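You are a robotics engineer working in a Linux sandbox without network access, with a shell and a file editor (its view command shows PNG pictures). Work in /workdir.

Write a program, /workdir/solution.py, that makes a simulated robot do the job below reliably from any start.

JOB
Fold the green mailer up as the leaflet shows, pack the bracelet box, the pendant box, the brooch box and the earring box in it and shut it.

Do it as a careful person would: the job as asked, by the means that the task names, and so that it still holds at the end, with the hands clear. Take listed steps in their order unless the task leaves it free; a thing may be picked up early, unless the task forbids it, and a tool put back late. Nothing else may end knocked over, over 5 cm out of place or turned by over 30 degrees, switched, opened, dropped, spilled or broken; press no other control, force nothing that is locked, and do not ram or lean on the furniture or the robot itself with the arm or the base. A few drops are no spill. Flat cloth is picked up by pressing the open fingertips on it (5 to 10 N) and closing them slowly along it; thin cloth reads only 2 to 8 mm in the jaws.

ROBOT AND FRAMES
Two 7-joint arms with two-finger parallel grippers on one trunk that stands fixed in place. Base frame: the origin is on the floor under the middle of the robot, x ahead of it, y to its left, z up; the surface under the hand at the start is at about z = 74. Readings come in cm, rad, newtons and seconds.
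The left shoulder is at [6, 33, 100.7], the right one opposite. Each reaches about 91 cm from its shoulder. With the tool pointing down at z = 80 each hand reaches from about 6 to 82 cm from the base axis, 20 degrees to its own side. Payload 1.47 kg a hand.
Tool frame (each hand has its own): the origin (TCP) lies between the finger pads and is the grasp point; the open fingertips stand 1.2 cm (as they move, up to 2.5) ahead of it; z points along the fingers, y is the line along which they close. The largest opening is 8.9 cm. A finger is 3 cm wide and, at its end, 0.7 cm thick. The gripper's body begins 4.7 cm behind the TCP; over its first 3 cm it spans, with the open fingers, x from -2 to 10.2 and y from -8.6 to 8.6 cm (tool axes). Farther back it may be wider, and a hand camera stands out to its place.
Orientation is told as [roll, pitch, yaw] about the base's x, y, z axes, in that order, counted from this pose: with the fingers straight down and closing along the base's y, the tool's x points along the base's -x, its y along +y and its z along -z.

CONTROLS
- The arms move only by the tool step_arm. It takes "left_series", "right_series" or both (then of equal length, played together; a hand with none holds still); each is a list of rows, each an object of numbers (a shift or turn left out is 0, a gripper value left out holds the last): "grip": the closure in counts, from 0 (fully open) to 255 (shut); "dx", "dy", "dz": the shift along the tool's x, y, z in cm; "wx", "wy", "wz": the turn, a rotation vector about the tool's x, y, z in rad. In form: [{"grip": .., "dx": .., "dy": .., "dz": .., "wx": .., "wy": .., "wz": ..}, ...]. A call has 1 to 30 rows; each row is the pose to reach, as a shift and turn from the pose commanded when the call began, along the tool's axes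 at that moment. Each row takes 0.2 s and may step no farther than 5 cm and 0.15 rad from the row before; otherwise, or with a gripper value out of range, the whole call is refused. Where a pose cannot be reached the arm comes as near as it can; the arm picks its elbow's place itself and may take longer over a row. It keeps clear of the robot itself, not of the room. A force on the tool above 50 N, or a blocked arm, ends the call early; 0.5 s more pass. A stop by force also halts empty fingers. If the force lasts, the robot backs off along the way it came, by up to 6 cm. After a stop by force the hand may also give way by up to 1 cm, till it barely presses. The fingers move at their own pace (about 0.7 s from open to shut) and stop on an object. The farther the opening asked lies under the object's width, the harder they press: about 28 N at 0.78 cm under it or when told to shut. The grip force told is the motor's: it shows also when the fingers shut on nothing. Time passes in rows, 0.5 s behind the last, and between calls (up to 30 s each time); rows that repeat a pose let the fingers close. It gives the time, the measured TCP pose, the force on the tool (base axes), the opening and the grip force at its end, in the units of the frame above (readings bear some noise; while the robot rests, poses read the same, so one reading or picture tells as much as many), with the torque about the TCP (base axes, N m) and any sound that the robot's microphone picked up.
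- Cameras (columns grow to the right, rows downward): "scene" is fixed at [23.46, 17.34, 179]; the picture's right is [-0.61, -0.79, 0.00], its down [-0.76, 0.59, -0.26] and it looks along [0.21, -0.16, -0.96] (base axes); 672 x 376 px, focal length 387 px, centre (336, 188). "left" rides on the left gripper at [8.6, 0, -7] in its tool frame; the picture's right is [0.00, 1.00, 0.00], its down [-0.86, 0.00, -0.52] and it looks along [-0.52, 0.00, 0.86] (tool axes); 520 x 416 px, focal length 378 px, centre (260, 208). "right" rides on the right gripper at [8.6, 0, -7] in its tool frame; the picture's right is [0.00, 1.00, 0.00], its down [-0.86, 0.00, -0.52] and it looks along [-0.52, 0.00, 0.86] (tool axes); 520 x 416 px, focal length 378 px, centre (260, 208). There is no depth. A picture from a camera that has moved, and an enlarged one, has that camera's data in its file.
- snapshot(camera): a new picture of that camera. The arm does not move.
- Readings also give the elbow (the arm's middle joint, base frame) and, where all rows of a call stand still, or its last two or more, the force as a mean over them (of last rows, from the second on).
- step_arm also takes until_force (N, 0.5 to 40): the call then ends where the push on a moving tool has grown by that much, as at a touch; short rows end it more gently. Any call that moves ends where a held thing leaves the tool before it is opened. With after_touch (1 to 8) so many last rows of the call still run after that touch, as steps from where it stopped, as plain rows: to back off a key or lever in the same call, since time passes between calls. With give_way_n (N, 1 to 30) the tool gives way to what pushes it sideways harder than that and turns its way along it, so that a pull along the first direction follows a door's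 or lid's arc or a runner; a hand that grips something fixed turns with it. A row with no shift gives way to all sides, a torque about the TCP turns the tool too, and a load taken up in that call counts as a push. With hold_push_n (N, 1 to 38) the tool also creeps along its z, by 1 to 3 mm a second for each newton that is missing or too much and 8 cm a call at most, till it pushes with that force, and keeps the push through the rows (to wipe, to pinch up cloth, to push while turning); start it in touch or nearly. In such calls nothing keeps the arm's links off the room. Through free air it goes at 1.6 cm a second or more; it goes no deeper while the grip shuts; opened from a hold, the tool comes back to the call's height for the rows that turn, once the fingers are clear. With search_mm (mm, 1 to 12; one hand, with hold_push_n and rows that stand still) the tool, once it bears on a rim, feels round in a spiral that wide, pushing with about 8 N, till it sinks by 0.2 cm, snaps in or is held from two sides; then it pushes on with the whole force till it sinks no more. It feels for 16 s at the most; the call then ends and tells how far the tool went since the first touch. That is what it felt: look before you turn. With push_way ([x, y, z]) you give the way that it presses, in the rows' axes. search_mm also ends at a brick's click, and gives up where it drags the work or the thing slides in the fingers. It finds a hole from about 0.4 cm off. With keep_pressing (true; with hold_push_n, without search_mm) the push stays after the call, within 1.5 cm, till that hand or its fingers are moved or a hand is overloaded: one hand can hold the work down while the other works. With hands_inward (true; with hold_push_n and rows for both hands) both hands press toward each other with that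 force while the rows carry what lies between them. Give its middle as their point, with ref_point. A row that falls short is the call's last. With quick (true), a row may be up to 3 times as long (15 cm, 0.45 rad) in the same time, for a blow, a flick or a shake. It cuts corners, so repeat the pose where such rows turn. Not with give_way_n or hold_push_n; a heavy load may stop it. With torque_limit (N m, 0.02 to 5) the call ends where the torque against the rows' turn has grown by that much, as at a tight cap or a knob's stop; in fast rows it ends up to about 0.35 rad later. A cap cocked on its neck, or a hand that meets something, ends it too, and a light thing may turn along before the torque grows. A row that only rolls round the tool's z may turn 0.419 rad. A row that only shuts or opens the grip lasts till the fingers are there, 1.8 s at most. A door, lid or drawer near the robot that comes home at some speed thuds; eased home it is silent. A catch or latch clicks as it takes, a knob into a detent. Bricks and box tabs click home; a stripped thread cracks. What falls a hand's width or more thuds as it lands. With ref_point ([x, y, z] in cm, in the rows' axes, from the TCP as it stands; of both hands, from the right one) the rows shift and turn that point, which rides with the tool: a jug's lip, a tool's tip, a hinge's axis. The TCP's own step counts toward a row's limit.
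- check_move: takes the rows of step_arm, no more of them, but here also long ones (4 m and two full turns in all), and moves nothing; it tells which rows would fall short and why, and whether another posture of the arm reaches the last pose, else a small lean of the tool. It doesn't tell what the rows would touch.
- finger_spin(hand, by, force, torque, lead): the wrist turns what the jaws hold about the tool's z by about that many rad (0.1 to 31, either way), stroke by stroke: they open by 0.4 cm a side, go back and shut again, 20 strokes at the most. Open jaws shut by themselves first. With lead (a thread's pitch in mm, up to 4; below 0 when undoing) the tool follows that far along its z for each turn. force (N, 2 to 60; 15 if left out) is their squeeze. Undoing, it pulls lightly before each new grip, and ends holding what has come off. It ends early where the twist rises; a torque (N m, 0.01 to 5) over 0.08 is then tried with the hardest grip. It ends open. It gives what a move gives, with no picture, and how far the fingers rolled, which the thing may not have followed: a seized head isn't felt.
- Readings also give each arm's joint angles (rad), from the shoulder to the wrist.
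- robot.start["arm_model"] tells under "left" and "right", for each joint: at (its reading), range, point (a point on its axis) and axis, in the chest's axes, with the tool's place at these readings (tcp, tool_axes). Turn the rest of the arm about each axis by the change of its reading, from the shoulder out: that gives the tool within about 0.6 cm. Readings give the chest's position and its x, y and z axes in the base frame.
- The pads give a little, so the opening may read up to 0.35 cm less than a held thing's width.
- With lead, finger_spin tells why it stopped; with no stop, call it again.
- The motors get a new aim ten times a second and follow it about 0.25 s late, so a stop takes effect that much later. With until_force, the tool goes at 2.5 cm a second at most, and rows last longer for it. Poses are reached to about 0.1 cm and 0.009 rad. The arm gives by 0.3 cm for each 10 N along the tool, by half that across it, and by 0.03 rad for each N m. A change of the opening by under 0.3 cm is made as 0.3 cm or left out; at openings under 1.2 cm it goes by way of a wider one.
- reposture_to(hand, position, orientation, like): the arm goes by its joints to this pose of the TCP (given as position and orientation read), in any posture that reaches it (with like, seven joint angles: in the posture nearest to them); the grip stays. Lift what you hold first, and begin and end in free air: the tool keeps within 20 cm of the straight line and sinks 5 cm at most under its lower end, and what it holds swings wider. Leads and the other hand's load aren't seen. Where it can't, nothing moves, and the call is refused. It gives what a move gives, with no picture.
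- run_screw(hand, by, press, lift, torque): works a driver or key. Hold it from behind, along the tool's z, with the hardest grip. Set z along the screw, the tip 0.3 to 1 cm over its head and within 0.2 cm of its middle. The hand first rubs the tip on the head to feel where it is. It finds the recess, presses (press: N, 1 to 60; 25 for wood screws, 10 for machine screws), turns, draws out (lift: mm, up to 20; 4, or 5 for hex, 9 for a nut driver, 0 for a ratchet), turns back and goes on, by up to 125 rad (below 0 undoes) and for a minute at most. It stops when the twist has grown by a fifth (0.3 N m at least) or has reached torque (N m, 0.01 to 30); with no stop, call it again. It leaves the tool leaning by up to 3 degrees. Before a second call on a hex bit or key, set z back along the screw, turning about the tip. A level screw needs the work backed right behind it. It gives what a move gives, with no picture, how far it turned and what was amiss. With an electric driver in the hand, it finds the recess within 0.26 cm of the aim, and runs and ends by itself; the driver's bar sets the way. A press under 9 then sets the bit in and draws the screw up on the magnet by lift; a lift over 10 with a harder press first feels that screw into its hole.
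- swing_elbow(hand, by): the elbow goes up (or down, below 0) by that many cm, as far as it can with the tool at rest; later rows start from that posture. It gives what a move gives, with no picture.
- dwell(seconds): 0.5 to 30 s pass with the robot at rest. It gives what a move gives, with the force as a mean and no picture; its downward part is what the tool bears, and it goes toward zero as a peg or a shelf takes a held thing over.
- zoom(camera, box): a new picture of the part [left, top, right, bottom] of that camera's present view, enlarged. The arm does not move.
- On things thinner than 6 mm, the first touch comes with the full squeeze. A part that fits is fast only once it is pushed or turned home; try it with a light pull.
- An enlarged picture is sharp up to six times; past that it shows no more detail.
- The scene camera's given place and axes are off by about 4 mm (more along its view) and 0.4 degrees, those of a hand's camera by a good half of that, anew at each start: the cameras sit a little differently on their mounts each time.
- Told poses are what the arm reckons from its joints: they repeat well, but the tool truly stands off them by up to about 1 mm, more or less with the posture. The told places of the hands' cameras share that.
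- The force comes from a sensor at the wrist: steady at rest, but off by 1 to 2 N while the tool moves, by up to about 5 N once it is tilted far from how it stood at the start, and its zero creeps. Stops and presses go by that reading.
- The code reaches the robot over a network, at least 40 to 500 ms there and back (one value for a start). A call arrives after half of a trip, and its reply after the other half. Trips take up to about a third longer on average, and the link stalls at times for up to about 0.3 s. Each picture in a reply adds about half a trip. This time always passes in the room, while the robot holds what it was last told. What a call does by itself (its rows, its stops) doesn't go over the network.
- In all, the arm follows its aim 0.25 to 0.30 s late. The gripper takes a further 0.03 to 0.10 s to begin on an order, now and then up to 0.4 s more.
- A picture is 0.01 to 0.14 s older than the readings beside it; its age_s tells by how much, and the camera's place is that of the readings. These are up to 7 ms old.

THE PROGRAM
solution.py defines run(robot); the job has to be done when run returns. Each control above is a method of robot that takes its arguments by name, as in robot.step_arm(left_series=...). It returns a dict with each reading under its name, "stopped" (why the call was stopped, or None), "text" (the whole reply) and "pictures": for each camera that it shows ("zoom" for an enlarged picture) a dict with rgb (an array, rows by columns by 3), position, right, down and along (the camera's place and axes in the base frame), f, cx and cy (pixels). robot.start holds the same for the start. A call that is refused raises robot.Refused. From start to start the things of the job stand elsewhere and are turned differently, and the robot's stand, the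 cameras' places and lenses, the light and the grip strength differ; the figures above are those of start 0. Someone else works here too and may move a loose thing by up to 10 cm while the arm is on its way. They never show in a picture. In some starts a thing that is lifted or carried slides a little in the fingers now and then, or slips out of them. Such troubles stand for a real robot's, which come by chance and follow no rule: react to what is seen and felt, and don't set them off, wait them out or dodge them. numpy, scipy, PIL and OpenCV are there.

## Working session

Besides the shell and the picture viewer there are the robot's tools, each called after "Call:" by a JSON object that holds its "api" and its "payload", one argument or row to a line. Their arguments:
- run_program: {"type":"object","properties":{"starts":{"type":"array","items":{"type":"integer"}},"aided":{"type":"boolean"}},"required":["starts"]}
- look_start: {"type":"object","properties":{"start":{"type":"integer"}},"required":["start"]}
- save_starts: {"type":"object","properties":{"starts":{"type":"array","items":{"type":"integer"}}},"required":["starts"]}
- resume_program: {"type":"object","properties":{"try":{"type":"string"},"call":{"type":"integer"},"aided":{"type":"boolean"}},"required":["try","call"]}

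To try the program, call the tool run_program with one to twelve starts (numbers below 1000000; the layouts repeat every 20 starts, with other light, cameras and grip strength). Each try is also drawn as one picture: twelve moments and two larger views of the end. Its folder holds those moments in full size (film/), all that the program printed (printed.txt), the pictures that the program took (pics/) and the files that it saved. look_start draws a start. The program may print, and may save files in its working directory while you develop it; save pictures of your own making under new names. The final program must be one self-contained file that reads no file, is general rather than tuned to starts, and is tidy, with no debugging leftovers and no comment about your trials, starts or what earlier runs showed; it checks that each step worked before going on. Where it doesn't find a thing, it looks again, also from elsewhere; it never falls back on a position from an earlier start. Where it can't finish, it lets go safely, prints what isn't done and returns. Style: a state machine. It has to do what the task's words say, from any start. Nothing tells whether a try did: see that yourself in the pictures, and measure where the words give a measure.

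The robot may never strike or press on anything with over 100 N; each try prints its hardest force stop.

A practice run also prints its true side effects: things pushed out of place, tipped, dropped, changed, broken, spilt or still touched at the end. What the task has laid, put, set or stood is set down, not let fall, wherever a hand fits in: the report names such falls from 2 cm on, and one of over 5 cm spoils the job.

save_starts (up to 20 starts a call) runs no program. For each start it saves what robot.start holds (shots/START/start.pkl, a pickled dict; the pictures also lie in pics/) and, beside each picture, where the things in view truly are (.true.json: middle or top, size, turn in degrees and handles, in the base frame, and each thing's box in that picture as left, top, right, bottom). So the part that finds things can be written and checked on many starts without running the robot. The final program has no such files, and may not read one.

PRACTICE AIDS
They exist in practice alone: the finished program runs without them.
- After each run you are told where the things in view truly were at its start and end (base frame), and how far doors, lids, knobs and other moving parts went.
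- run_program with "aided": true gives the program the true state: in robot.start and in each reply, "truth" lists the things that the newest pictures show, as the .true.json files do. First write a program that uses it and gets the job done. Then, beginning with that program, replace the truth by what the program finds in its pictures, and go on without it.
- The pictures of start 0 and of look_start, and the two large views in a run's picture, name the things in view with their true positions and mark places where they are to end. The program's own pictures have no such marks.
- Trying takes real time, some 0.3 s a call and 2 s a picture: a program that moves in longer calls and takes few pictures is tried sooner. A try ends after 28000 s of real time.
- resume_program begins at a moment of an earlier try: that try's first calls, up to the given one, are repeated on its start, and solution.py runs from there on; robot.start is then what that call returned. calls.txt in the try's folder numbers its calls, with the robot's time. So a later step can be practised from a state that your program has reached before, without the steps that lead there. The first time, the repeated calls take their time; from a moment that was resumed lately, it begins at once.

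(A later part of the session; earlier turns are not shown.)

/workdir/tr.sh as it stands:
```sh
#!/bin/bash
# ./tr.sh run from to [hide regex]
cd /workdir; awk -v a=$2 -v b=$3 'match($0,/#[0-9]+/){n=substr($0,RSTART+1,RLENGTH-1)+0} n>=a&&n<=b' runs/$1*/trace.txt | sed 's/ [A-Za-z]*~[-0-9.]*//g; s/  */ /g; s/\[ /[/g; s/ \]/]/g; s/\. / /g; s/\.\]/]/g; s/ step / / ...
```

```bash
cd /workdir && H='[LR][fb]e|li|[LR][otiw]|fr|ba|tu'; ./tr.sh 075_start7 20 29 "$H" | cut -c1-150; ./tr.sh 075_start7 246 253 'li|R[otiw]|R[fb]e' | cut -c1-170; grep -h MOVED runs/075*/trace.txt | grep -v mailer | awk '{gsub(/[][,]/,""); n=NF; if ($(n)<75.2 && $(n-3)<75.2) print}' | head -20
```

```text
 #20 repo l 0 [17.72 21.22 25.78] F [0.1 0.4 -0.4] w8.89 | [0.16 -0.07 0.1] -0 
 #21 l 6 [17.85 21.32 14.82] F [-0.1 0 -0.1] w8.89 | [0.16 -0.07 0.1] -0 
 #22 l 2 [17.86 21.37 9.81] F [0.5 0.2 0.2] w8.89 | [0.16 -0.07 0.1] -0 
 box bracelet box 1 [50 9.9 167.7] err [0 -0 -0.3]
 #24 l 4 [17.94 21.21 3.46] F [0.4 0.2 0.1] w6.08 | [0.16 -0.07 0.1] -0 
 MOVED #24 bracelet box [50.0, 9.9, 74.8] [55.6, 11.1, 74.8]
 #25 l 5 [17.93 21.26 0.93] F [0.5 0.2 0] w6.08 until=7 | [0.16 -0.07 0.1] -0 
 MOVED #25 bracelet box [55.6, 11.1, 74.8] [59.4, 12.0, 74.8]
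 #26 l 1 [17.93 21.26 0.55] F [0.4 0.1 0.2] w0.00 | [0.16 -0.07 0.1] -0 
 !! Trouble('the bracelet box is not properly in the fingers') #26
 #27 l 1 [17.93 21.26 0.51] F [0.4 0 0.1] w0.80 | [0.16 -0.07 0.1] -0 
 #28 l 5 [17.91 21.27 7.51] F [0.2 -0 0] w0.80 | [0.16 -0.07 0.1] -0 
 #29 l 6 [17.87 21.23 25.85] F [0.3 0 -0.1] w8.85 | [0.16 -0.07 0.1] -0 
 #246 l 4 [0.04 19.24 2.44] F [-0.3 -0.3 0.6] w8.89 | [0.2 0 2] -1 Lfe=77.9
 #246 r 4 [0.11 -9.49 3.51] F [-0.2 -0.4 -0.7] w0.30 | [0.2 0 2] -1 Lfe=77.9
 MOVED #246 green mailer [44.2, -12.0, 74.2] [44.2, -12.0, 76.0]
 #247 l 3 [0.09 17.3 2.38] F [-0.4 1.3 0.6] w8.89 | [0.1 -0.2 2] -1 Lfe=77.9 Lbe=74.0
 #248 r 4 [0.17 -9.5 1.63] F [-0.7 -1.6 0.7] w0.30 | [0.2 -0.1 0.2] -1 fr=79.0 ba=81.4 Lfe=77.9 Lbe=74.0 Lo=5.5 Lt=2.8 Li=2.4
 MOVED #248 green mailer [44.1, -12.2, 76.0] [44.2, -12.1, 74.2]
 #249 l 20 [-0.58 5.93 9.24] F [-0.4 0.9 1] w8.89 | [0 -0.2 0.2] 0 fr=79.0 ba=81.4 Lfe=88.8 Lbe=88.9 Lo=87.0 Lt=3.5 Li=2.3
 #250 r 20 [0.33 -9.45 0.45] F [-5.5 -3.3 18.6] w0.30 hold_=20 | [0.1 -0.1 0.2] 0 fr=92.3 ba=92.3 Lfe=89.4 Lw=-6.1 Lo=87.1 Lt=3.1 Li=2.3
 #251 l 21 [-0.22 8.16 6.17] F [-4.1 12.7 20] w4.52 | [0.3 -0.8 0.1] 1 fr=92.3 ba=92.3 Lfe=89.4 Lbe=88.8 Lo=50.7 Lt=112.2
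 #252 l 7 [-0.06 8.47 5.73] F [-1.5 4 5.3] w3.61 | [0.4 -0.8 0.2] 0 fr=92.3 ba=91.7 Lfe=88.0 Lbe=88.0 Lo=47.6 Lt=111.4
 STOP #252 stopped in row 4 (left hand): the force on the tool passed its limit at 60 N (the readings
 !! Trouble('stopped in row 4 (left hand): the force on the tool passed its limit at 60 N (the readings are from after the stop)') #252
 #253 l 5 [-0.5 8.32 8.19] F [-0.5 0.1 0.5] w2.51 | [0.3 -0.5 0.1] 1 fr=92.3 ba=91.7 Lfe=88.3 Lbe=88.3 Lo=55.6 Lt=78.6 Li=2.6
 STOP #253 stopped in row 3 (left hand): the held thing left the tool; the commanded pose is now the 
   MOVED #370 pendant box 40.5 -21.4 74.8 33.5 -18.1 74.8
   MOVED #24 bracelet box 50.0 9.9 74.8 55.6 11.1 74.8
   MOVED #25 bracelet box 55.6 11.1 74.8 59.4 12.0 74.8
```

```bash
cd /workdir && H='[LR][fb]e|li|[LR][otiw]|fr|ba|tu'; ./tr.sh 075_start5 275 289 "$H" | cut -c1-150; grep -h "inhand" runs/075*/trace.txt runs/066*/trace.txt | awk '{printf "%.2f/%.2f ", $2,$3}'; echo;  grep -h " put .* True" runs/075*/log.txt runs/066*/log.txt | sed 's/  */ /g'
```

```text
 #275 r 2 [15.79 -23.76 9.02] F [-0.2 -0.1 0.2] w8.88 | [-0.03 0.04 0.1] 0
 box pendant box 1 [62.5 -25.6 57.3] err [-0 -0 0.3]
 #277 r 4 [17.56 -24.8 3.92] F [-0.1 -0.2 0.4] w8.59 | [-0.03 0.04 0.1] 0
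 #278 r 5 [18.4 -25.32 1.51] F [0.1 -0.2 0.2] w8.57 until=7 | [-0.03 0.04 0.1] 0
 #279 r 1 [18.6 -25.47 0.85] F [-0.1 -0.5 0.5] w6.05 | [-0.03 0.04 0.1] 0
 #280 r 18 [-1.33 -24.08 9.4] F [0.1 -0.4 0.1] w6.05 | [-0.03 0.04 0.1] 0
 MOVED #280 pendant box [62.5, -25.6, 74.9] [42.6, -24.1, 83.4]
 inhand -0.7671121609767929 0.9927954092542125
 slide [0.77 0 0]
 #284 r 10 [1.91 0.03 9.42] F [0.3 0.1 0.5] w6.05 | [-0.03 0.04 0.1] 0
 MOVED #284 pendant box [42.6, -24.0, 83.4] [45.9, 0.0, 83.4]
 #285 r 18 [1.97 -0.08 1.15] F [-0.1 -0 1] w6.05 until=6 | [0.07 0.14 0.1] 0
 MOVED #285 pendant box [45.9, 0.0, 83.4] [46.0, -0.1, 75.2]
 #286 r 1 [1.79 -0.06 1.3] F [0 -0.1 0.3] w6.65 | [0.07 0.14 0.1] 0
 #287 r 5 [1.88 -0.07 8.3] F [0.1 -0.2 0.5] w6.65 | [0.07 0.14 0.1] 0
 #288 r 6 [1.59 -0 25.88] F [-0.1 -0.3 0.3] w8.83 | [0.07 0.14 0.1] 0
 #289 repo r 0 [-1.76 -29 27.76] F [-0.2 -0.3 0.5] w8.83 | [0.07 0.14 0.1] 0
 put pendant box True [62 -26] [2.07 -0.05 1.1] 0
PACK #289 t634
 seen [44 -0 -0.3] L0.93 err [-0 -0.1 -0.3] li 0(-1)
 truth
 in True
0.33/0.96 0.21/0.98 0.16/0.93 0.00/0.95 0.28/1.00 0.20/0.98 0.01/0.94 0.13/0.94 -0.77/0.99 0.08/1.00 -0.06/0.99 -0.04/0.98 -0.01/0.99 0.12/0.98 0.28/0.99 0.22/0.93 0.08/0.93 -0.36/0.95 0.03/0.97 0.06/0.92 -0.00/0.97 
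 put pendant box True [ 62. -27.] [3.08 0.06 1.1 ] 0
 put earring box True [62. 26.] [-2.28 3.28 1.1 ] 0
 put brooch box True [ 30. -32.] [-2.18 -3.11 1.1 ] -0
 put bracelet box True [36. 39.] [-1.11 -0.02 2.8 ] -0
 put pendant box True [ 62. -28.] [ 2.95 -0.12 1.1 ] 0
 put earring box True [58. 35.] [-2.3 3.51 1.1 ] 0
 put brooch box True [ 62. -20.] [-2.1 -3.17 1.1 ] 0
 put bracelet box True [41. 40.] [-1.13 0.15 2.8 ] 0
 put pendant box True [ 62. -26.] [ 2.07 -0.05 1.1 ] 0
 put pendant box True [ 39. -37.] [2.92 0.01 1.1 ] -0
 put earring box True [29. 33.] [-2.22 3.39 1.1 ] 0
 put brooch box True [ 57. -32.] [-2.45 -3.16 1.1 ] 0
 put bracelet box True [52. 35.] [-1.08 0.11 2.8 ] 0
 put pendant box True [ 42. -24.] [2.54 0.11 1.1 ] 0
 put earring box True [38. 36.] [-2.18 3.35 1.1 ] -0
 put brooch box True [ 66. -18.] [-2.2 -3.15 1.1 ] 0
 put bracelet box True [62. 33.] [-1.01 0.04 2.8 ] 0
```

```bash
cd /workdir && ls && wc -l src/*.py
```

```text
data
ed.py
ikchk.py
lg.sh
mk.sh
mont.py
off.py
pics
runs
shots
solution.py
src
src_v1
src_v2
src_v3
src_v4
start0
sub.py
t1.py
t10.py
t11.py
t12.py
t13.py
t14.py
t15.py
t16.py
t17.py
t18.py
t19.py
t2.py
t20.py
t21.py
t3.py
t4.py
t5.py
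t6.py
t7.py
t8.py
t9.py
tr.sh
tt.sh
v
viz.py
x_exp.py
x_once.py
     1 src/arms_saved.py
   122 src/dev.py
    13 src/e1.py
    22 src/e2.py
    41 src/e3.py
    17 src/e4.py
    14 src/e5.py
     8 src/e6.py
     2 src/e7.py
     5 src/e8.py
    23 src/e9.py
   111 src/lib0.py
   447 src/p1_geometry.py
   204 src/p2_rig.py
   355 src/p3_sight.py
   377 src/p4_fold.py
   105 src/p5_lid.py
   190 src/p6_pack.py
   243 src/p7_job.py
  2300 total
```

```bash
cd /workdir && cat src/p1_geometry.py src/p2_rig.py
```

```text
import collections
import contextlib
import copy
import enum
import itertools
import math
import re

import cv2
import numpy as np
from scipy import ndimage
from scipy.optimize import least_squares
from scipy.spatial.transform import Rotation

# ----------------------------------------------------------------------------- geometry

HANDS = ("left", "right")
SIDE = {"left": 1, "right": -1}
HAND = {1: "left", -1: "right"}
TOOL_DOWN = np.diag([-1.0, 1.0, -1.0])
UP = np.array([0.0, 0.0, 1.0])
TABLE = 74.0


def vec(*values):
    return np.array(values, float)


def unit(v):
    return v / np.linalg.norm(v)


def sin(degrees):
    return math.sin(math.radians(degrees))


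def cos(degrees):
    return math.cos(math.radians(degrees))


def wrap(degrees, period=360.0):
    return (degrees + period / 2) % period - period / 2


def turn_about(axis, radians):
    x, y, z = axis
    k = np.array([[0, -z, y], [z, 0, -x], [-y, x, 0]])
    return np.eye(3) + math.sin(radians) * k + (1 - math.cos(radians)) * k @ k


def rot_x(degrees):
    return turn_about((1, 0, 0), math.radians(degrees))


def rot_y(degrees):
    return turn_about((0, 1, 0), math.radians(degrees))


def rot_z(degrees):
    return turn_about((0, 0, 1), math.radians(degrees))


def rotvec(matrix):
    return cv2.Rodrigues(np.ascontiguousarray(matrix))[0].ravel()


def from_rotvec(vector):
    return cv2.Rodrigues(np.asarray(vector, float))[0]


class Pose:
    """A place of the TCP, the tool's axes, and the grip in counts."""

    def __init__(self, p, axes, grip):
        self.p, self.axes, self.grip = np.asarray(p, float), axes, grip

    def moved(self, shift):
        return Pose(self.p + shift, self.axes, self.grip)

    def with_grip(self, grip):
        return Pose(self.p, self.axes, grip)

    def point(self, local):
        return self.p + self.axes @ local

    def towards(self, other, part):
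        turn = from_rotvec(rotvec(self.axes.T @ other.axes) * part)
        return Pose(self.p + (other.p - self.p) * part, self.axes @ turn, other.grip)

    def upright(self):
        """The tool's axes after the least turn that points it straight down."""
        axis = np.cross(self.axes[:, 2], -UP)
        length = np.linalg.norm(axis)
        return self.axes if length < 1e-6 else turn_about(axis / length, math.atan2(length, -self.axes[2, 2])) @ self.axes

    def gap(self, other):
        return np.linalg.norm(other.p - self.p), np.linalg.norm(rotvec(self.axes.T @ other.axes))


def in_steps(path, step, turn):
    """A path of poses with further ones put in between."""
    poses = [path[0]]
    for a, b in zip(path, path[1:]):
        count = max(1, math.ceil(max(np.array(a.gap(b)) / (step, turn))))
        poses += [a.towards(b, (k + 1) / count) for k in range(count)]
    return poses


# ----------------------------------------------------------------------------- the gripper

OPEN, SHUT = 0, 255
LINK, LINK_OPEN, LINK_SWING = 5.5, math.radians(40.15), 0.85


def link_angle(grip):
    return LINK_OPEN - LINK_SWING * grip / SHUT


def opening(grip):
    return max(0.0, 2 * (0.9 + LINK * math.sin(link_angle(grip))))


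def grip_for(width):
    angle = math.asin((min(max(width, 0.0), 8.89) / 2 - 0.9) / LINK)
    return min(SHUT, max(OPEN, (LINK_OPEN - angle) / LINK_SWING * SHUT))


def tip_ahead(grip):
    return LINK * math.cos(link_angle(grip)) - 3.0


def pad_edge(grip, finger):
    """The end of one pad in the tool frame; finger 0 is the middle between the two."""
    return vec(0, finger * opening(grip) / 2, tip_ahead(grip))


def bar(a, b, half_x, half_across):
    """A box from a to b, both (y, z) in the tool frame."""
    a, b = vec(0, *a), vec(0, *b)
    along = unit(b - a)
    axes = np.column_stack([vec(1, 0, 0), np.cross(along, vec(1, 0, 0)), along])
    return (a + b) / 2, axes, vec(half_x, half_across, np.linalg.norm(b - a) / 2)


class HandShape:
    """The gripper, its camera and the arm's last link as boxes in the tool frame."""

    _made = {}

    @classmethod
    def at(cls, grip):
        key = int(round(grip / 5))
        if key not in cls._made:
            cls._made[key] = cls(key * 5)
        return cls._made[key]

    def __init__(self, grip):
        pad, tip, swing = opening(grip) / 2, tip_ahead(grip), link_angle(grip) + 0.454
        knee = 3.5 + 4.9 * math.sin(swing), -9.1 + 4.9 * math.cos(swing)
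        fingers, rest = [], []
        for s in (1, -1):
            fingers += [bar((s * (pad + 0.35), tip - 4), (s * (pad + 0.35), tip), 1.6, 0.35),
                        bar((s * (pad + 1.0), tip - 4.6), (s * (pad + 1.0), tip - 0.8), 0.8, 0.3)]
            rest += [bar((s * (pad + 0.7), tip - 4.2), (s * (pad + 2.9), tip - 6.4), 1.5, 0.65),
                     bar((s * 2.0, -7.6), (s * (pad + 1.3), tip - 4.3), 1.5, 0.7),
                     bar((s * (pad + 2.6), tip - 6.1), (s * knee[0], knee[1]), 0.8, 0.7),
                     bar((s * 3.5, -9.1), (s * (knee[0] + 0.3), knee[1] + 0.2), 0.8, 0.8)]
        rest += [bar((0, -7.5), (0, -4.7), 2.4, 5.0), bar((0, -11), (0, -7.5), 3.1, 5.0),
                 (vec(-4.4, 0, -9.7), np.eye(3), vec(1.2, 1.6, 1.9)),
                 (vec(9.4, 0, -8.3), rot_y(-31), vec(1.6, 1.6, 1.6)),
                 (vec(6.0, 0, -11.3), rot_y(-31), vec(3.5, 0.7, 0.7))]
        for angle in (0, 45):
            rest += [(vec(0, 0, -13.5), rot_z(angle), vec(3.4, 3.4, 2.5)),
                     (vec(0, 0, -22.5), rot_z(angle), vec(3.5, 3.5, 6.5))]
        boxes = fingers + rest
        self.fingers = len(fingers)
        self.centres, self.axes, self.halves = (np.array(part) for part in zip(*boxes))
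        signs = np.array(list(itertools.product((-1, 1), repeat=3)))
        self.corners = np.array([centre + signs * half @ axes.T for centre, axes, half in boxes])
        self.outline = []
        for centre, axes, half in boxes:
            ticks = [np.linspace(-h, h, int(h / 1.1) + 2) for h in half]
            grid = np.stack(np.meshgrid(*ticks), -1).reshape(-1, 3)
            self.outline.append(centre + grid[(np.abs(grid) > half - 1e-6).any(1)] @ axes.T)
        self.finger_points = np.vstack(self.outline[:self.fingers])
        self.body_points = np.vstack(self.outline[self.fingers:])
        self.points = np.vstack(self.outline)

    def distances(self, local):
        """How far each point lies from each box (rows: boxes)."""
        over = np.abs((local[None] - self.centres[:, None]) @ self.axes) - self.halves[:, None]
        return np.linalg.norm(np.maximum(over, 0), axis=2) + np.minimum(over.max(2), 0)


def hand_gap(pose, points, fingers=True):
    """The least distance between a hand and some points."""
    shape = HandShape.at(pose.grip)
    local = (points - pose.p) @ pose.axes
    local = local[(np.abs(local[:, 1]) < 13) & (local[:, 0] > -9) & (local[:, 0] < 16) & (local[:, 2] < 7)]
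    if not len(local):
        return 4.0
    return min(4.0, shape.distances(local)[0 if fingers else shape.fingers:].min())


def hand_points(pose, fingers=True):
    shape = HandShape.at(pose.grip)
    return pose.p + (shape.points if fingers else shape.body_points) @ pose.axes.T


# ----------------------------------------------------------------------------- the arms

class ArmModel:
    """Kinematics of one arm, from the joint axes that the robot tells."""

    def __init__(self, told, chest, chest_axes):
        turn = np.array(chest_axes, float).T
        self.home = np.array(told["at"])
        self.low, self.high = np.array(told["range"]).T
        self.points = np.array(told["point"]) @ turn.T + chest
        self.axes = np.array([unit(turn @ a) for a in told["axis"]])
        self.tcp = turn @ told["tcp"] + chest
        self.tool = Rotation.from_matrix(turn @ np.array(told["tool_axes"]).T).as_matrix()
        self.skews = np.array([[[0, -z, y], [z, 0, -x], [-y, x, 0]] for x, y, z in self.axes])
        self.squares = self.skews @ self.skews

    def forward(self, joints):
        """The TCP, the tool's axes, and each joint's point and axis."""
        change = (joints - self.home)[:, None, None]
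        turns = np.eye(3) + np.sin(change) * self.skews + (1 - np.cos(change)) * self.squares
        turn, shift = np.eye(3), np.zeros(3)
        points, axes = np.empty((7, 3)), np.empty((7, 3))
        for i in range(7):
            points[i], axes[i] = turn @ self.points[i] + shift, turn @ self.axes[i]
            turn = turn @ turns[i]
            shift = points[i] - turn @ self.points[i]
        return turn @ self.tcp + shift, turn @ self.tool, points, axes

    def seeds(self, pose, joints):
        """Postures to start a search from: the arm swung toward the pose, the wrist rolled either way."""
        joints = joints.copy()
        there, here = pose.point(vec(0, 0, -25)) - self.points[1], self.forward(joints)[0] - self.points[1]
        joints[0] += (math.atan2(there[1], there[0]) - math.atan2(here[1], here[0])) * self.axes[0, 2]
        _, tool, _, axes = self.forward(joints)
        turn = tool.T @ pose.axes
        roll = joints[6] + math.atan2(turn[1, 0] - turn[0, 1], turn[0, 0] + turn[1, 1]) * (axes[6] @ tool[:, 2])
        rolls = [r for r in roll + 2 * math.pi * np.arange(-1, 2) if abs(r) < 3.9]
        return [np.append(joints[:6], np.clip(r, self.low[6] + 0.1, self.high[6] - 0.1)) for r in rolls]

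    def solve(self, pose, joints, rounds=25):
        """The joint angles near the given ones that reach a pose, or None."""
        joints = np.array(joints, float)
        for _ in range(rounds):
            tcp, tool, points, axes = self.forward(joints)
            miss = np.concatenate([(pose.p - tcp) / 25, rotvec(pose.axes @ tool.T)])
            if np.abs(miss).max() < 2e-3:
                return joints
            jacobian = np.vstack([np.cross(axes, tcp - points).T / 25, axes.T])
            stuck = (joints <= self.low + 0.061) | (joints >= self.high - 0.061)
            jacobian[:, stuck & (np.sign(jacobian.T @ miss) == np.sign(joints - (self.low + self.high) / 2))] = 0
            step = jacobian.T @ np.linalg.solve(jacobian @ jacobian.T + 1e-3 * np.eye(6), miss)
            joints = np.clip(joints + step * min(1.0, 0.5 / np.abs(step).max(initial=1e-9)),
                             self.low + 0.06, self.high - 0.06)
        return None

    def swivels(self, pose, joints):
        """The postures that reach the same pose with the elbow swung to either side."""
        found = [joints]
        for way in (1, -1):
            now, last = joints, None
            for _ in range(7):
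                tcp, _, points, axes = self.forward(now)
                idle = np.linalg.svd(np.vstack([np.cross(axes, tcp - points).T / 25, axes.T]))[2][-1]
                last = idle * (way if last is None else np.sign(idle @ last))
                now = self.solve(pose, np.clip(now + 0.4 * last, self.low, self.high))
                if now is None:
                    break
                found.append(now)
        return found

    def follow(self, poses, joints):
        """The joint angles along poses, as the robot would pick them; or None."""
        found = []
        for pose in poses:
            joints = self.solve(pose, joints)
            if joints is None:
                return None
            found.append(joints)
        return np.array(found)

    def balls(self, joints):
        """Centres of spheres (see BALL_RADII) that cover the arm, then the hand."""
        tcp, tool, points, axes = self.forward(joints)
        shoulder, elbow, wrist = points[1], points[3], points[5]
        centres = [shoulder - UP * 22, shoulder - UP * 11, shoulder, (shoulder + points[2]) / 2, points[2]]
        centres += [elbow + (wrist - elbow) * t for t in (0, 0.2, 0.4, 0.6, 0.8)]
        centres += [wrist - axes[5] * 4, wrist + axes[5] * 4] + [tcp - tool[:, 2] * back for back in (29, 23, 17)]
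        return np.vstack([centres, tcp + HAND_BALLS @ tool.T])


ARM_BALLS = 15
HAND_BALLS = np.array([(9.4, 0, -8.5), (5, 0, -11), (0, 0, -10), (0, 5.5, -6.5), (0, -5.5, -6.5)])
BALL_RADII = np.array([6.5] * 5 + [6.5, 6.5, 6.0, 6.5, 6.5] + [4.5] * 2 + [4.5, 4.2, 4.0] + [3.5, 2.5, 5.0, 3.0, 3.0])


# ----------------------------------------------------------------------------- the mailer

CARD = 0.3
WALL_X, WALL_Y, WALL_H = 5.65, 9.83, 5.9
LID, LID_HINGE = 10.96, 6.04


def mirrored(half):
    return half + [(x, -y) for x, y in reversed(half)]


def blank_panels():
    """Each panel's parent, a point of its crease, the crease's axis and its outline when flat."""
    notch = [(-10.49 - 1.08 * (1 - cos(a)), 1.08 * sin(a)) for a in (15, 45, 70, 90)]
    ear = [(5.95, 9.49), (5.95, 14.2), (6.4, 14.72), (9.7, 14.72), (11.1, 12.2), (11.3, 9.49)]
    wing = [(11.8, 8.72), (11.95, 9.6), (12.3, 10.3), (12.95, 11.2), (14.0, 12.2), (16.45, 13.72),
            (20.05, 13.72), (21.95, 8.72)]
    tuck = [(22.5, 8.24)] + [(25.57 + 2.3 * sin(a), 5.94 + 2.3 * cos(a)) for a in (0, 22, 45, 68, 90)]
    panels = {
        "base": (None, (WALL_X, 0), (0, 1), mirrored([(-WALL_X, WALL_Y), (WALL_X, WALL_Y)])),
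        "front": ("base", (-WALL_X, 0), (0, 1), mirrored(notch + [(-11.57, 9.55), (-WALL_X, 9.55)])),
        "back": ("base", (WALL_X, 0), (0, -1), mirrored([(WALL_X, 9.55), (11.54, 9.55)])),
        "lid": ("back", (11.54, 0), (0, -1), mirrored([(11.54, 8.77), (22.5, 8.77)])),
        "tuck": ("lid", (22.5, 0), (0, -1), mirrored(tuck)),
    }
    for s in (1, -1):
        for name, parent, crease, outline in (
                ("front ear", "front", 9.49, [(-x, y) for x, y in ear]),
                ("back ear", "back", 9.49, ear),
                ("wing", "lid", 8.72, wing),
                ("outer", "base", WALL_Y, [(-5.8, WALL_Y), (-5.8, 15.73), (5.8, 15.73), (5.8, WALL_Y)]),
                ("top", ("outer", s), 15.73, [(-5.35, 15.73), (-5.35, 16.4), (5.35, 16.4), (5.35, 15.73)]),
                ("inner", ("top", s), 16.4, [(-5.33, 16.4), (-5.07, 22.1), (5.07, 22.1), (5.33, 16.4)])):
            panels[name, s] = (parent, (0, s * crease), (s, 0), [(x, s * y) for x, y in outline])
    return panels


PANELS = blank_panels()
EARS = [(ear, side) for side in (1, -1) for ear in ("front ear", "back ear")]


def panel_grid(outline, pitch=0.9):
    """Points all over a flat panel, its rim included."""
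    rim = np.array(outline, float)
    points = [a + (b - a) * t for a, b in zip(rim, np.roll(rim, -1, 0))
              for t in np.arange(0, 1, pitch / max(np.linalg.norm(b - a), pitch))]
    contour = rim.astype(np.float32)
    points += [(x, y) for x in np.arange(rim[:, 0].min(), rim[:, 0].max(), 1.3 * pitch)
               for y in np.arange(rim[:, 1].min(), rim[:, 1].max(), 1.3 * pitch)
               if cv2.pointPolygonTest(contour, (x, y), True) > 0.3]
    return np.column_stack([np.array(points), np.zeros(len(points))])


PANEL_GRIDS = {name: panel_grid(panel[3]) for name, panel in PANELS.items()}


class Thing:
    """Something that lies level, with a frame of its own."""

    def __init__(self, name, origin, yaw, folds):
        self.name, self.origin, self.yaw, self.axes, self.folds = name, vec(*origin), yaw, rot_z(yaw), folds

    def placed(self, x, y, yaw, folds=()):
        other = copy.copy(self)
        Thing.__init__(other, self.name, (x, y, self.origin[2]), yaw, {**self.folds, **dict(folds)})
        return other

    def shifted(self, x, y):
        return self.placed(*self.world((x, y, 0))[:2], self.yaw)

    def towards(self, other, part):
        x, y, _ = self.origin + (other.origin - self.origin) * part
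        return self.placed(x, y, self.yaw + (other.yaw - self.yaw) * part)

    def world(self, local):
        return self.origin + np.asarray(local, float) @ self.axes.T

    def local(self, world):
        return (np.asarray(world, float) - self.origin) @ self.axes

    def block(self, size, height):
        """The top and the sides of a block that stands on the origin."""
        low, high = (self.world([(*size / 2 * corner, z) for corner in ((1, 1), (-1, 1), (-1, -1), (1, -1))]) for z in (0, height))
        return [(rim, np.zeros(3)) for rim in (high, *[np.array([low[i - 1], low[i], high[i], high[i - 1]]) for i in range(4)])]

    def pose(self, place, turn, grip, feature=None):
        """The hand, turned from straight down, with a point of it (its tip) at a place in this frame."""
        axes = self.axes @ turn @ TOOL_DOWN
        return Pose(self.world(place) - axes @ (pad_edge(grip, 0) if feature is None else feature), axes, grip)


class Mailer(Thing):
    """Where the mailer lies and how far each crease is folded (degrees).

    Its own frame: x from the base's middle toward the lid, y to the left, z up from the table.
    """

    height = CARD

    def __init__(self, x, y, yaw):
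        super().__init__("mailer", (x, y, TABLE), yaw, dict.fromkeys(PANELS, 0.0))

    def folded(self, folds):
        return self.placed(*self.origin[:2], self.yaw, folds)

    def placing(self, name):
        """Turn and shift that take a panel's flat coordinates (z from mid-card) to the mailer's frame."""
        parent, point, axis, _ = PANELS[name]
        turn, shift = self.placing(parent) if parent else (np.eye(3), UP * CARD / 2)
        own, point = turn_about((*axis, 0), math.radians(self.folds[name])), vec(*point, 0)
        return turn @ own, shift + turn @ (point - own @ point)

    def on(self, name, flat):
        turn, shift = self.placing(name)
        return np.asarray(flat, float) @ turn.T + shift

    def points(self, without=()):
        return self.world(np.vstack([self.on(n, PANEL_GRIDS[n]) for n in PANELS if n not in without]))

    def sheets(self):
        """The rim of each panel, with half its thickness as a vector."""
        sheets = []
        for name, (_, _, _, outline) in PANELS.items():
            turn, shift = self.placing(name)
            rim = self.world(np.array(outline) @ turn[:, :2].T + shift)
            sheets.append((rim, self.axes @ turn[:, 2] * CARD / 2))
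        return sheets


BOX_SIZES = {"bracelet box": (11.0, 4.0), "pendant box": (6.2, 4.4), "brooch box": (5.2, 4.2), "earring box": (4.4, 4.4)}


class Box(Thing):
    """A jewellery box; its origin is the middle of its underside and its x runs along its length."""

    height = 1.7

    def __init__(self, name, origin=(0, 0, TABLE), yaw=0.0):
        super().__init__(name, origin, yaw, {})
        self.size = vec(*BOX_SIZES[name])

    def sheets(self):
        return self.block(self.size, self.height)


# ----------------------------------------------------------------------------- moving the robot

class Trouble(Exception):
    """A step could not be done."""


Course = collections.namedtuple("Course", "mark start balls work")
CRUISE, GIVE = 27.0, 0.03
ROOM_WIDTH = {"left": 51.0, "right": 62.0}


class Rig:
    """The two arms: keeps track of what they were told and turns paths of poses into calls."""

    def __init__(self, robot):
        self.robot, self.reply = robot, robot.start
        chest = np.array(self.reply["chest position"])
        self.arms = {h: ArmModel(self.reply["arm_model"][h], chest, self.reply["chest axes"]) for h in HANDS}
        self.aims, self.planned, self.rest, self.moved_last = {}, {}, {}, None
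        self.rest_place = {h: vec(42, 29 * SIDE[h], TABLE + CRUISE + 2) for h in HANDS}
        for hand, arm in self.arms.items():
            self.sync(hand, grip_for(self.width(hand)))
            pose = Pose(self.rest_place[hand], rot_z(-90 * SIDE[hand]) @ TOOL_DOWN, OPEN)
            self.rest[hand] = arm.solve(pose, vec(0, -0.4, 0, 2.2, 0, 1.3, 1.6))

    def width(self, hand):
        return self.reply[hand + "_gripper_width"]

    def force(self, hand):
        return np.array(self.reply[hand + "_ft_force"])

    def joints(self, hand):
        return np.array(self.reply[hand + "_joint angles"])

    def pose(self, hand):
        axes = Rotation.from_euler("xyz", self.reply[hand + "_orientation"]).as_matrix() @ TOOL_DOWN
        return Pose(self.reply[hand + "_position"], axes, grip_for(self.width(hand)))

    def sync(self, hand, grip=None):
        """Takes the measured pose for the commanded one."""
        self.aims[hand] = self.pose(hand).with_grip(self.aims[hand].grip if grip is None else grip)

    def call(self, name, **arguments):
        self.reply = getattr(self.robot, name)(**arguments)
        return self.reply

    def picture(self, camera):
        return self.robot.snapshot(camera=camera)["pictures"][camera]

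    def heard(self, sound):
        return sound in self.reply["text"]

    def rows(self, paths, step, turn):
        """The paths cut into equally many poses, no farther apart than a step."""
        now, rows = {h: self.aims[h] for h in paths}, {h: [] for h in paths}
        for i in range(max(map(len, paths.values()))):
            goals = {h: path[min(i, len(path) - 1)] for h, path in paths.items()}
            gaps = np.array([now[h].gap(goal) for h, goal in goals.items()])
            count = max(1, math.ceil((gaps / (step, turn)).max() - 1e-6))
            for h, goal in goals.items():
                rows[h] += [now[h].towards(goal, (k + 1) / count) for k in range(count)]
            now = goals
        return rows

    def series(self, hand, poses):
        start, series = self.aims[hand], []
        for pose in poses:
            values = [*(pose.p - start.p) @ start.axes, *rotvec(start.axes.T @ pose.axes), pose.grip]
            series.append({k: round(float(v), 5) for k, v in zip(("dx", "dy", "dz", "wx", "wy", "wz", "grip"), values)})
        return series

    def move(self, paths, step=4.0, turn=0.13, **options):
        """Plays paths (lists of poses, by hand) together. True if it ended at a touch that was asked for."""
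        rows, self.moved_last = self.rows(paths, step, turn), next(iter(paths))
        while any(rows.values()):
            count = min(30, int(2.8 / turn), *map(len, rows.values()))
            self.call("step_arm", **{h + "_series": self.series(h, r[:count]) for h, r in rows.items()}, **options)
            stop, short = self.reply["stopped"], "out of reach" in self.reply["text"]
            if stop and "left the tool" in stop:
                count = min(count, int(re.search(r"row (\d+)", stop).group(1)))
            for hand, poses in rows.items():
                self.aims[hand] = poses[count - 1]
                free = np.linalg.norm(self.force(hand)) < 3.5
                if stop or short or free and self.aims[hand].gap(self.pose(hand))[0] > 0.25:
                    self.sync(hand)
                elif "hold_push_n" in options:
                    self.sync(hand)
                    self.aims[hand] = self.aims[hand].moved(-GIVE * self.force(hand))
            if short:
                raise Trouble("an arm fell short of its way")
            rows = {h: r[count:] for h, r in rows.items()}
            if stop and "left the tool" in stop:
                rows = self.rows(rows, step, turn)
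            elif stop and "until_force" in options and "limit" not in stop:
                return True
            elif stop:
                raise Trouble(stop.split(";")[0])
        return False

    def go(self, hand, *poses, **options):
        return self.move({hand: list(poses)}, **options)

    def shift(self, hand, by, **options):
        return self.go(hand, self.aims[hand].moved(by), **options)

    def grip(self, hand, grip):
        self.go(hand, self.aims[hand].with_grip(grip))

    def push(self, hand, force, way, poses=None, rows=8, **options):
        """Presses along a way with a steady force, standing still or following poses."""
        way = [float(v) for v in way @ self.aims[hand].axes]
        return self.move({hand: poses or [self.aims[hand]] * rows}, hold_push_n=force, push_way=way, **options)

    def reposture(self, hand, joints):
        tcp, tool, _, _ = self.arms[hand].forward(joints)
        angles = Rotation.from_matrix(tool @ TOOL_DOWN).as_euler("xyz")
        self.call("reposture_to", hand=hand, position=tcp.tolist(), orientation=angles.tolist(), like=joints.tolist())
        self.sync(hand)
        if self.reply["stopped"]:
            raise Trouble(self.reply["stopped"])

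    def above(self, pose):
        return Pose((*pose.p[:2], max(TABLE + CRUISE, pose.p[2])), pose.axes, pose.grip)

    def courses(self, hand, path):
        """The ways in which an arm can go from rest along a path, each with a mark (1 is good, under 0 is bad)."""
        arm, found, top = self.arms[hand], [], self.above(path[0])
        down, work = in_steps([top, path[0]], 7, 0.25), in_steps(path, 7, 0.25)
        for seed in arm.seeds(top, self.rest[hand]):
            first = arm.solve(top, seed)
            for joints in [] if first is None else arm.swivels(top, first):
                on = arm.follow(down + work[1:], joints)
                if on is None:
                    continue
                lead = np.linspace(self.rest[hand], joints, 7)
                balls = np.array([arm.balls(j) for j in (*lead, *on)])
                swerve = np.array([arm.forward(j)[0] for j in lead]) - np.linspace(self.rest_place[hand], top.p, 7)
                rooms = ((np.minimum(on - arm.low, arm.high - on).min() - 0.06) / 0.2,
                         (ROOM_WIDTH[hand] - balls[..., 1] * SIDE[hand] - BALL_RADII).min() / 3,
                         (np.linalg.norm(balls[:, 10:, None] - balls[:, None, :4], axis=3).min() - 12) / 4,
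                         (balls[:, 4:ARM_BALLS, 2].min() - TABLE - 6) / 4, (balls[..., 0].min() + 14) / 4,
                         (1.0 - np.abs(np.diff(on, axis=0)).max()) / 0.5,
                         (17 - np.linalg.norm(swerve, axis=1).max()) / 5, (swerve[:, 2].min() + 4) / 2,
                         (np.maximum(balls[:, 4:7, 0] - 4, balls[:, 4:7, 1] * SIDE[hand] - 4).min() - 14) / 4)
                found.append(Course(min(1.0, *rooms) - 0.03 * np.linalg.norm((joints - self.rest[hand])[:6]),
                                    joints, balls, len(work)))
        return found

    def plan(self, paths):
        """The best courses for one path, or for two of which the second is gone while the first is under way."""
        options = [self.courses(hand, path) for hand, path in paths.items()]
        for hand in set(HANDS) - set(paths):
            options.insert(0, [Course(1.0, None, self.arms[hand].balls(self.joints(hand))[None], 1)])
        best = -math.inf, None
        for courses in itertools.product(*options):
            mark = min(course.mark for course in courses) + 0.1 * sum(course.mark for course in courses)
            if mark > best[0]:
                first, second = courses
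                gaps = np.linalg.norm(first.balls[-first.work:, None, :, None] - second.balls[:, None], axis=4)
                gaps[..., ARM_BALLS:, ARM_BALLS:] = np.inf
                mark = min(mark, ((gaps - BALL_RADII[:, None] - BALL_RADII).min() + 1) / 4)
            if mark > best[0]:
                best = mark, courses[-len(paths):]
        return best

    def choose(self, options, paths_of):
        """Picks the option whose paths suit the arms best; come() then takes the postures planned for them."""
        best = -0.3, None, None
        for option in options:
            paths = paths_of(option)
            mark, courses = self.plan(paths)
            if mark > best[0]:
                best = mark, option, dict(zip(paths, courses))
            if mark > 0.8:
                break
        if best[2] is None:
            raise Trouble("the arms cannot reach the work")
        self.planned = best[2]
        return best[1]

    def come(self, hand, pose, gap=3.0):
        """From rest to a little over a pose."""
        if hand in self.planned:
            self.reposture(hand, self.planned.pop(hand).start)
        self.go(hand, self.above(pose), *[pose.moved(UP * (gap + h)) for h in (4.5, 2.5, 1, 0)])

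    def retire(self, hand):
        """Straight up, then to rest with open fingers."""
        self.sync(hand)
        top = self.above(self.aims[hand])
        self.go(hand, top, top.with_grip(OPEN))
        self.reposture(hand, self.rest[hand])

    def withdraw(self, hand):
        """Lets go of the mailer and backs away to rest, from wherever the hand is."""
        self.sync(hand)
        if self.aims[hand].grip == SHUT and self.width(hand) > 0.12:
            self.grip(hand, grip_for(self.width(hand) + 2))
        if self.aims[hand].p[2] < TABLE + CRUISE - 3:
            self.shift(hand, self.aims[hand].axes[:, 2] * -7, step=1.5)
        if np.abs(self.joints(hand) - self.rest[hand]).max() > 0.1 or self.width(hand) < 8.5:
            self.retire(hand)
```

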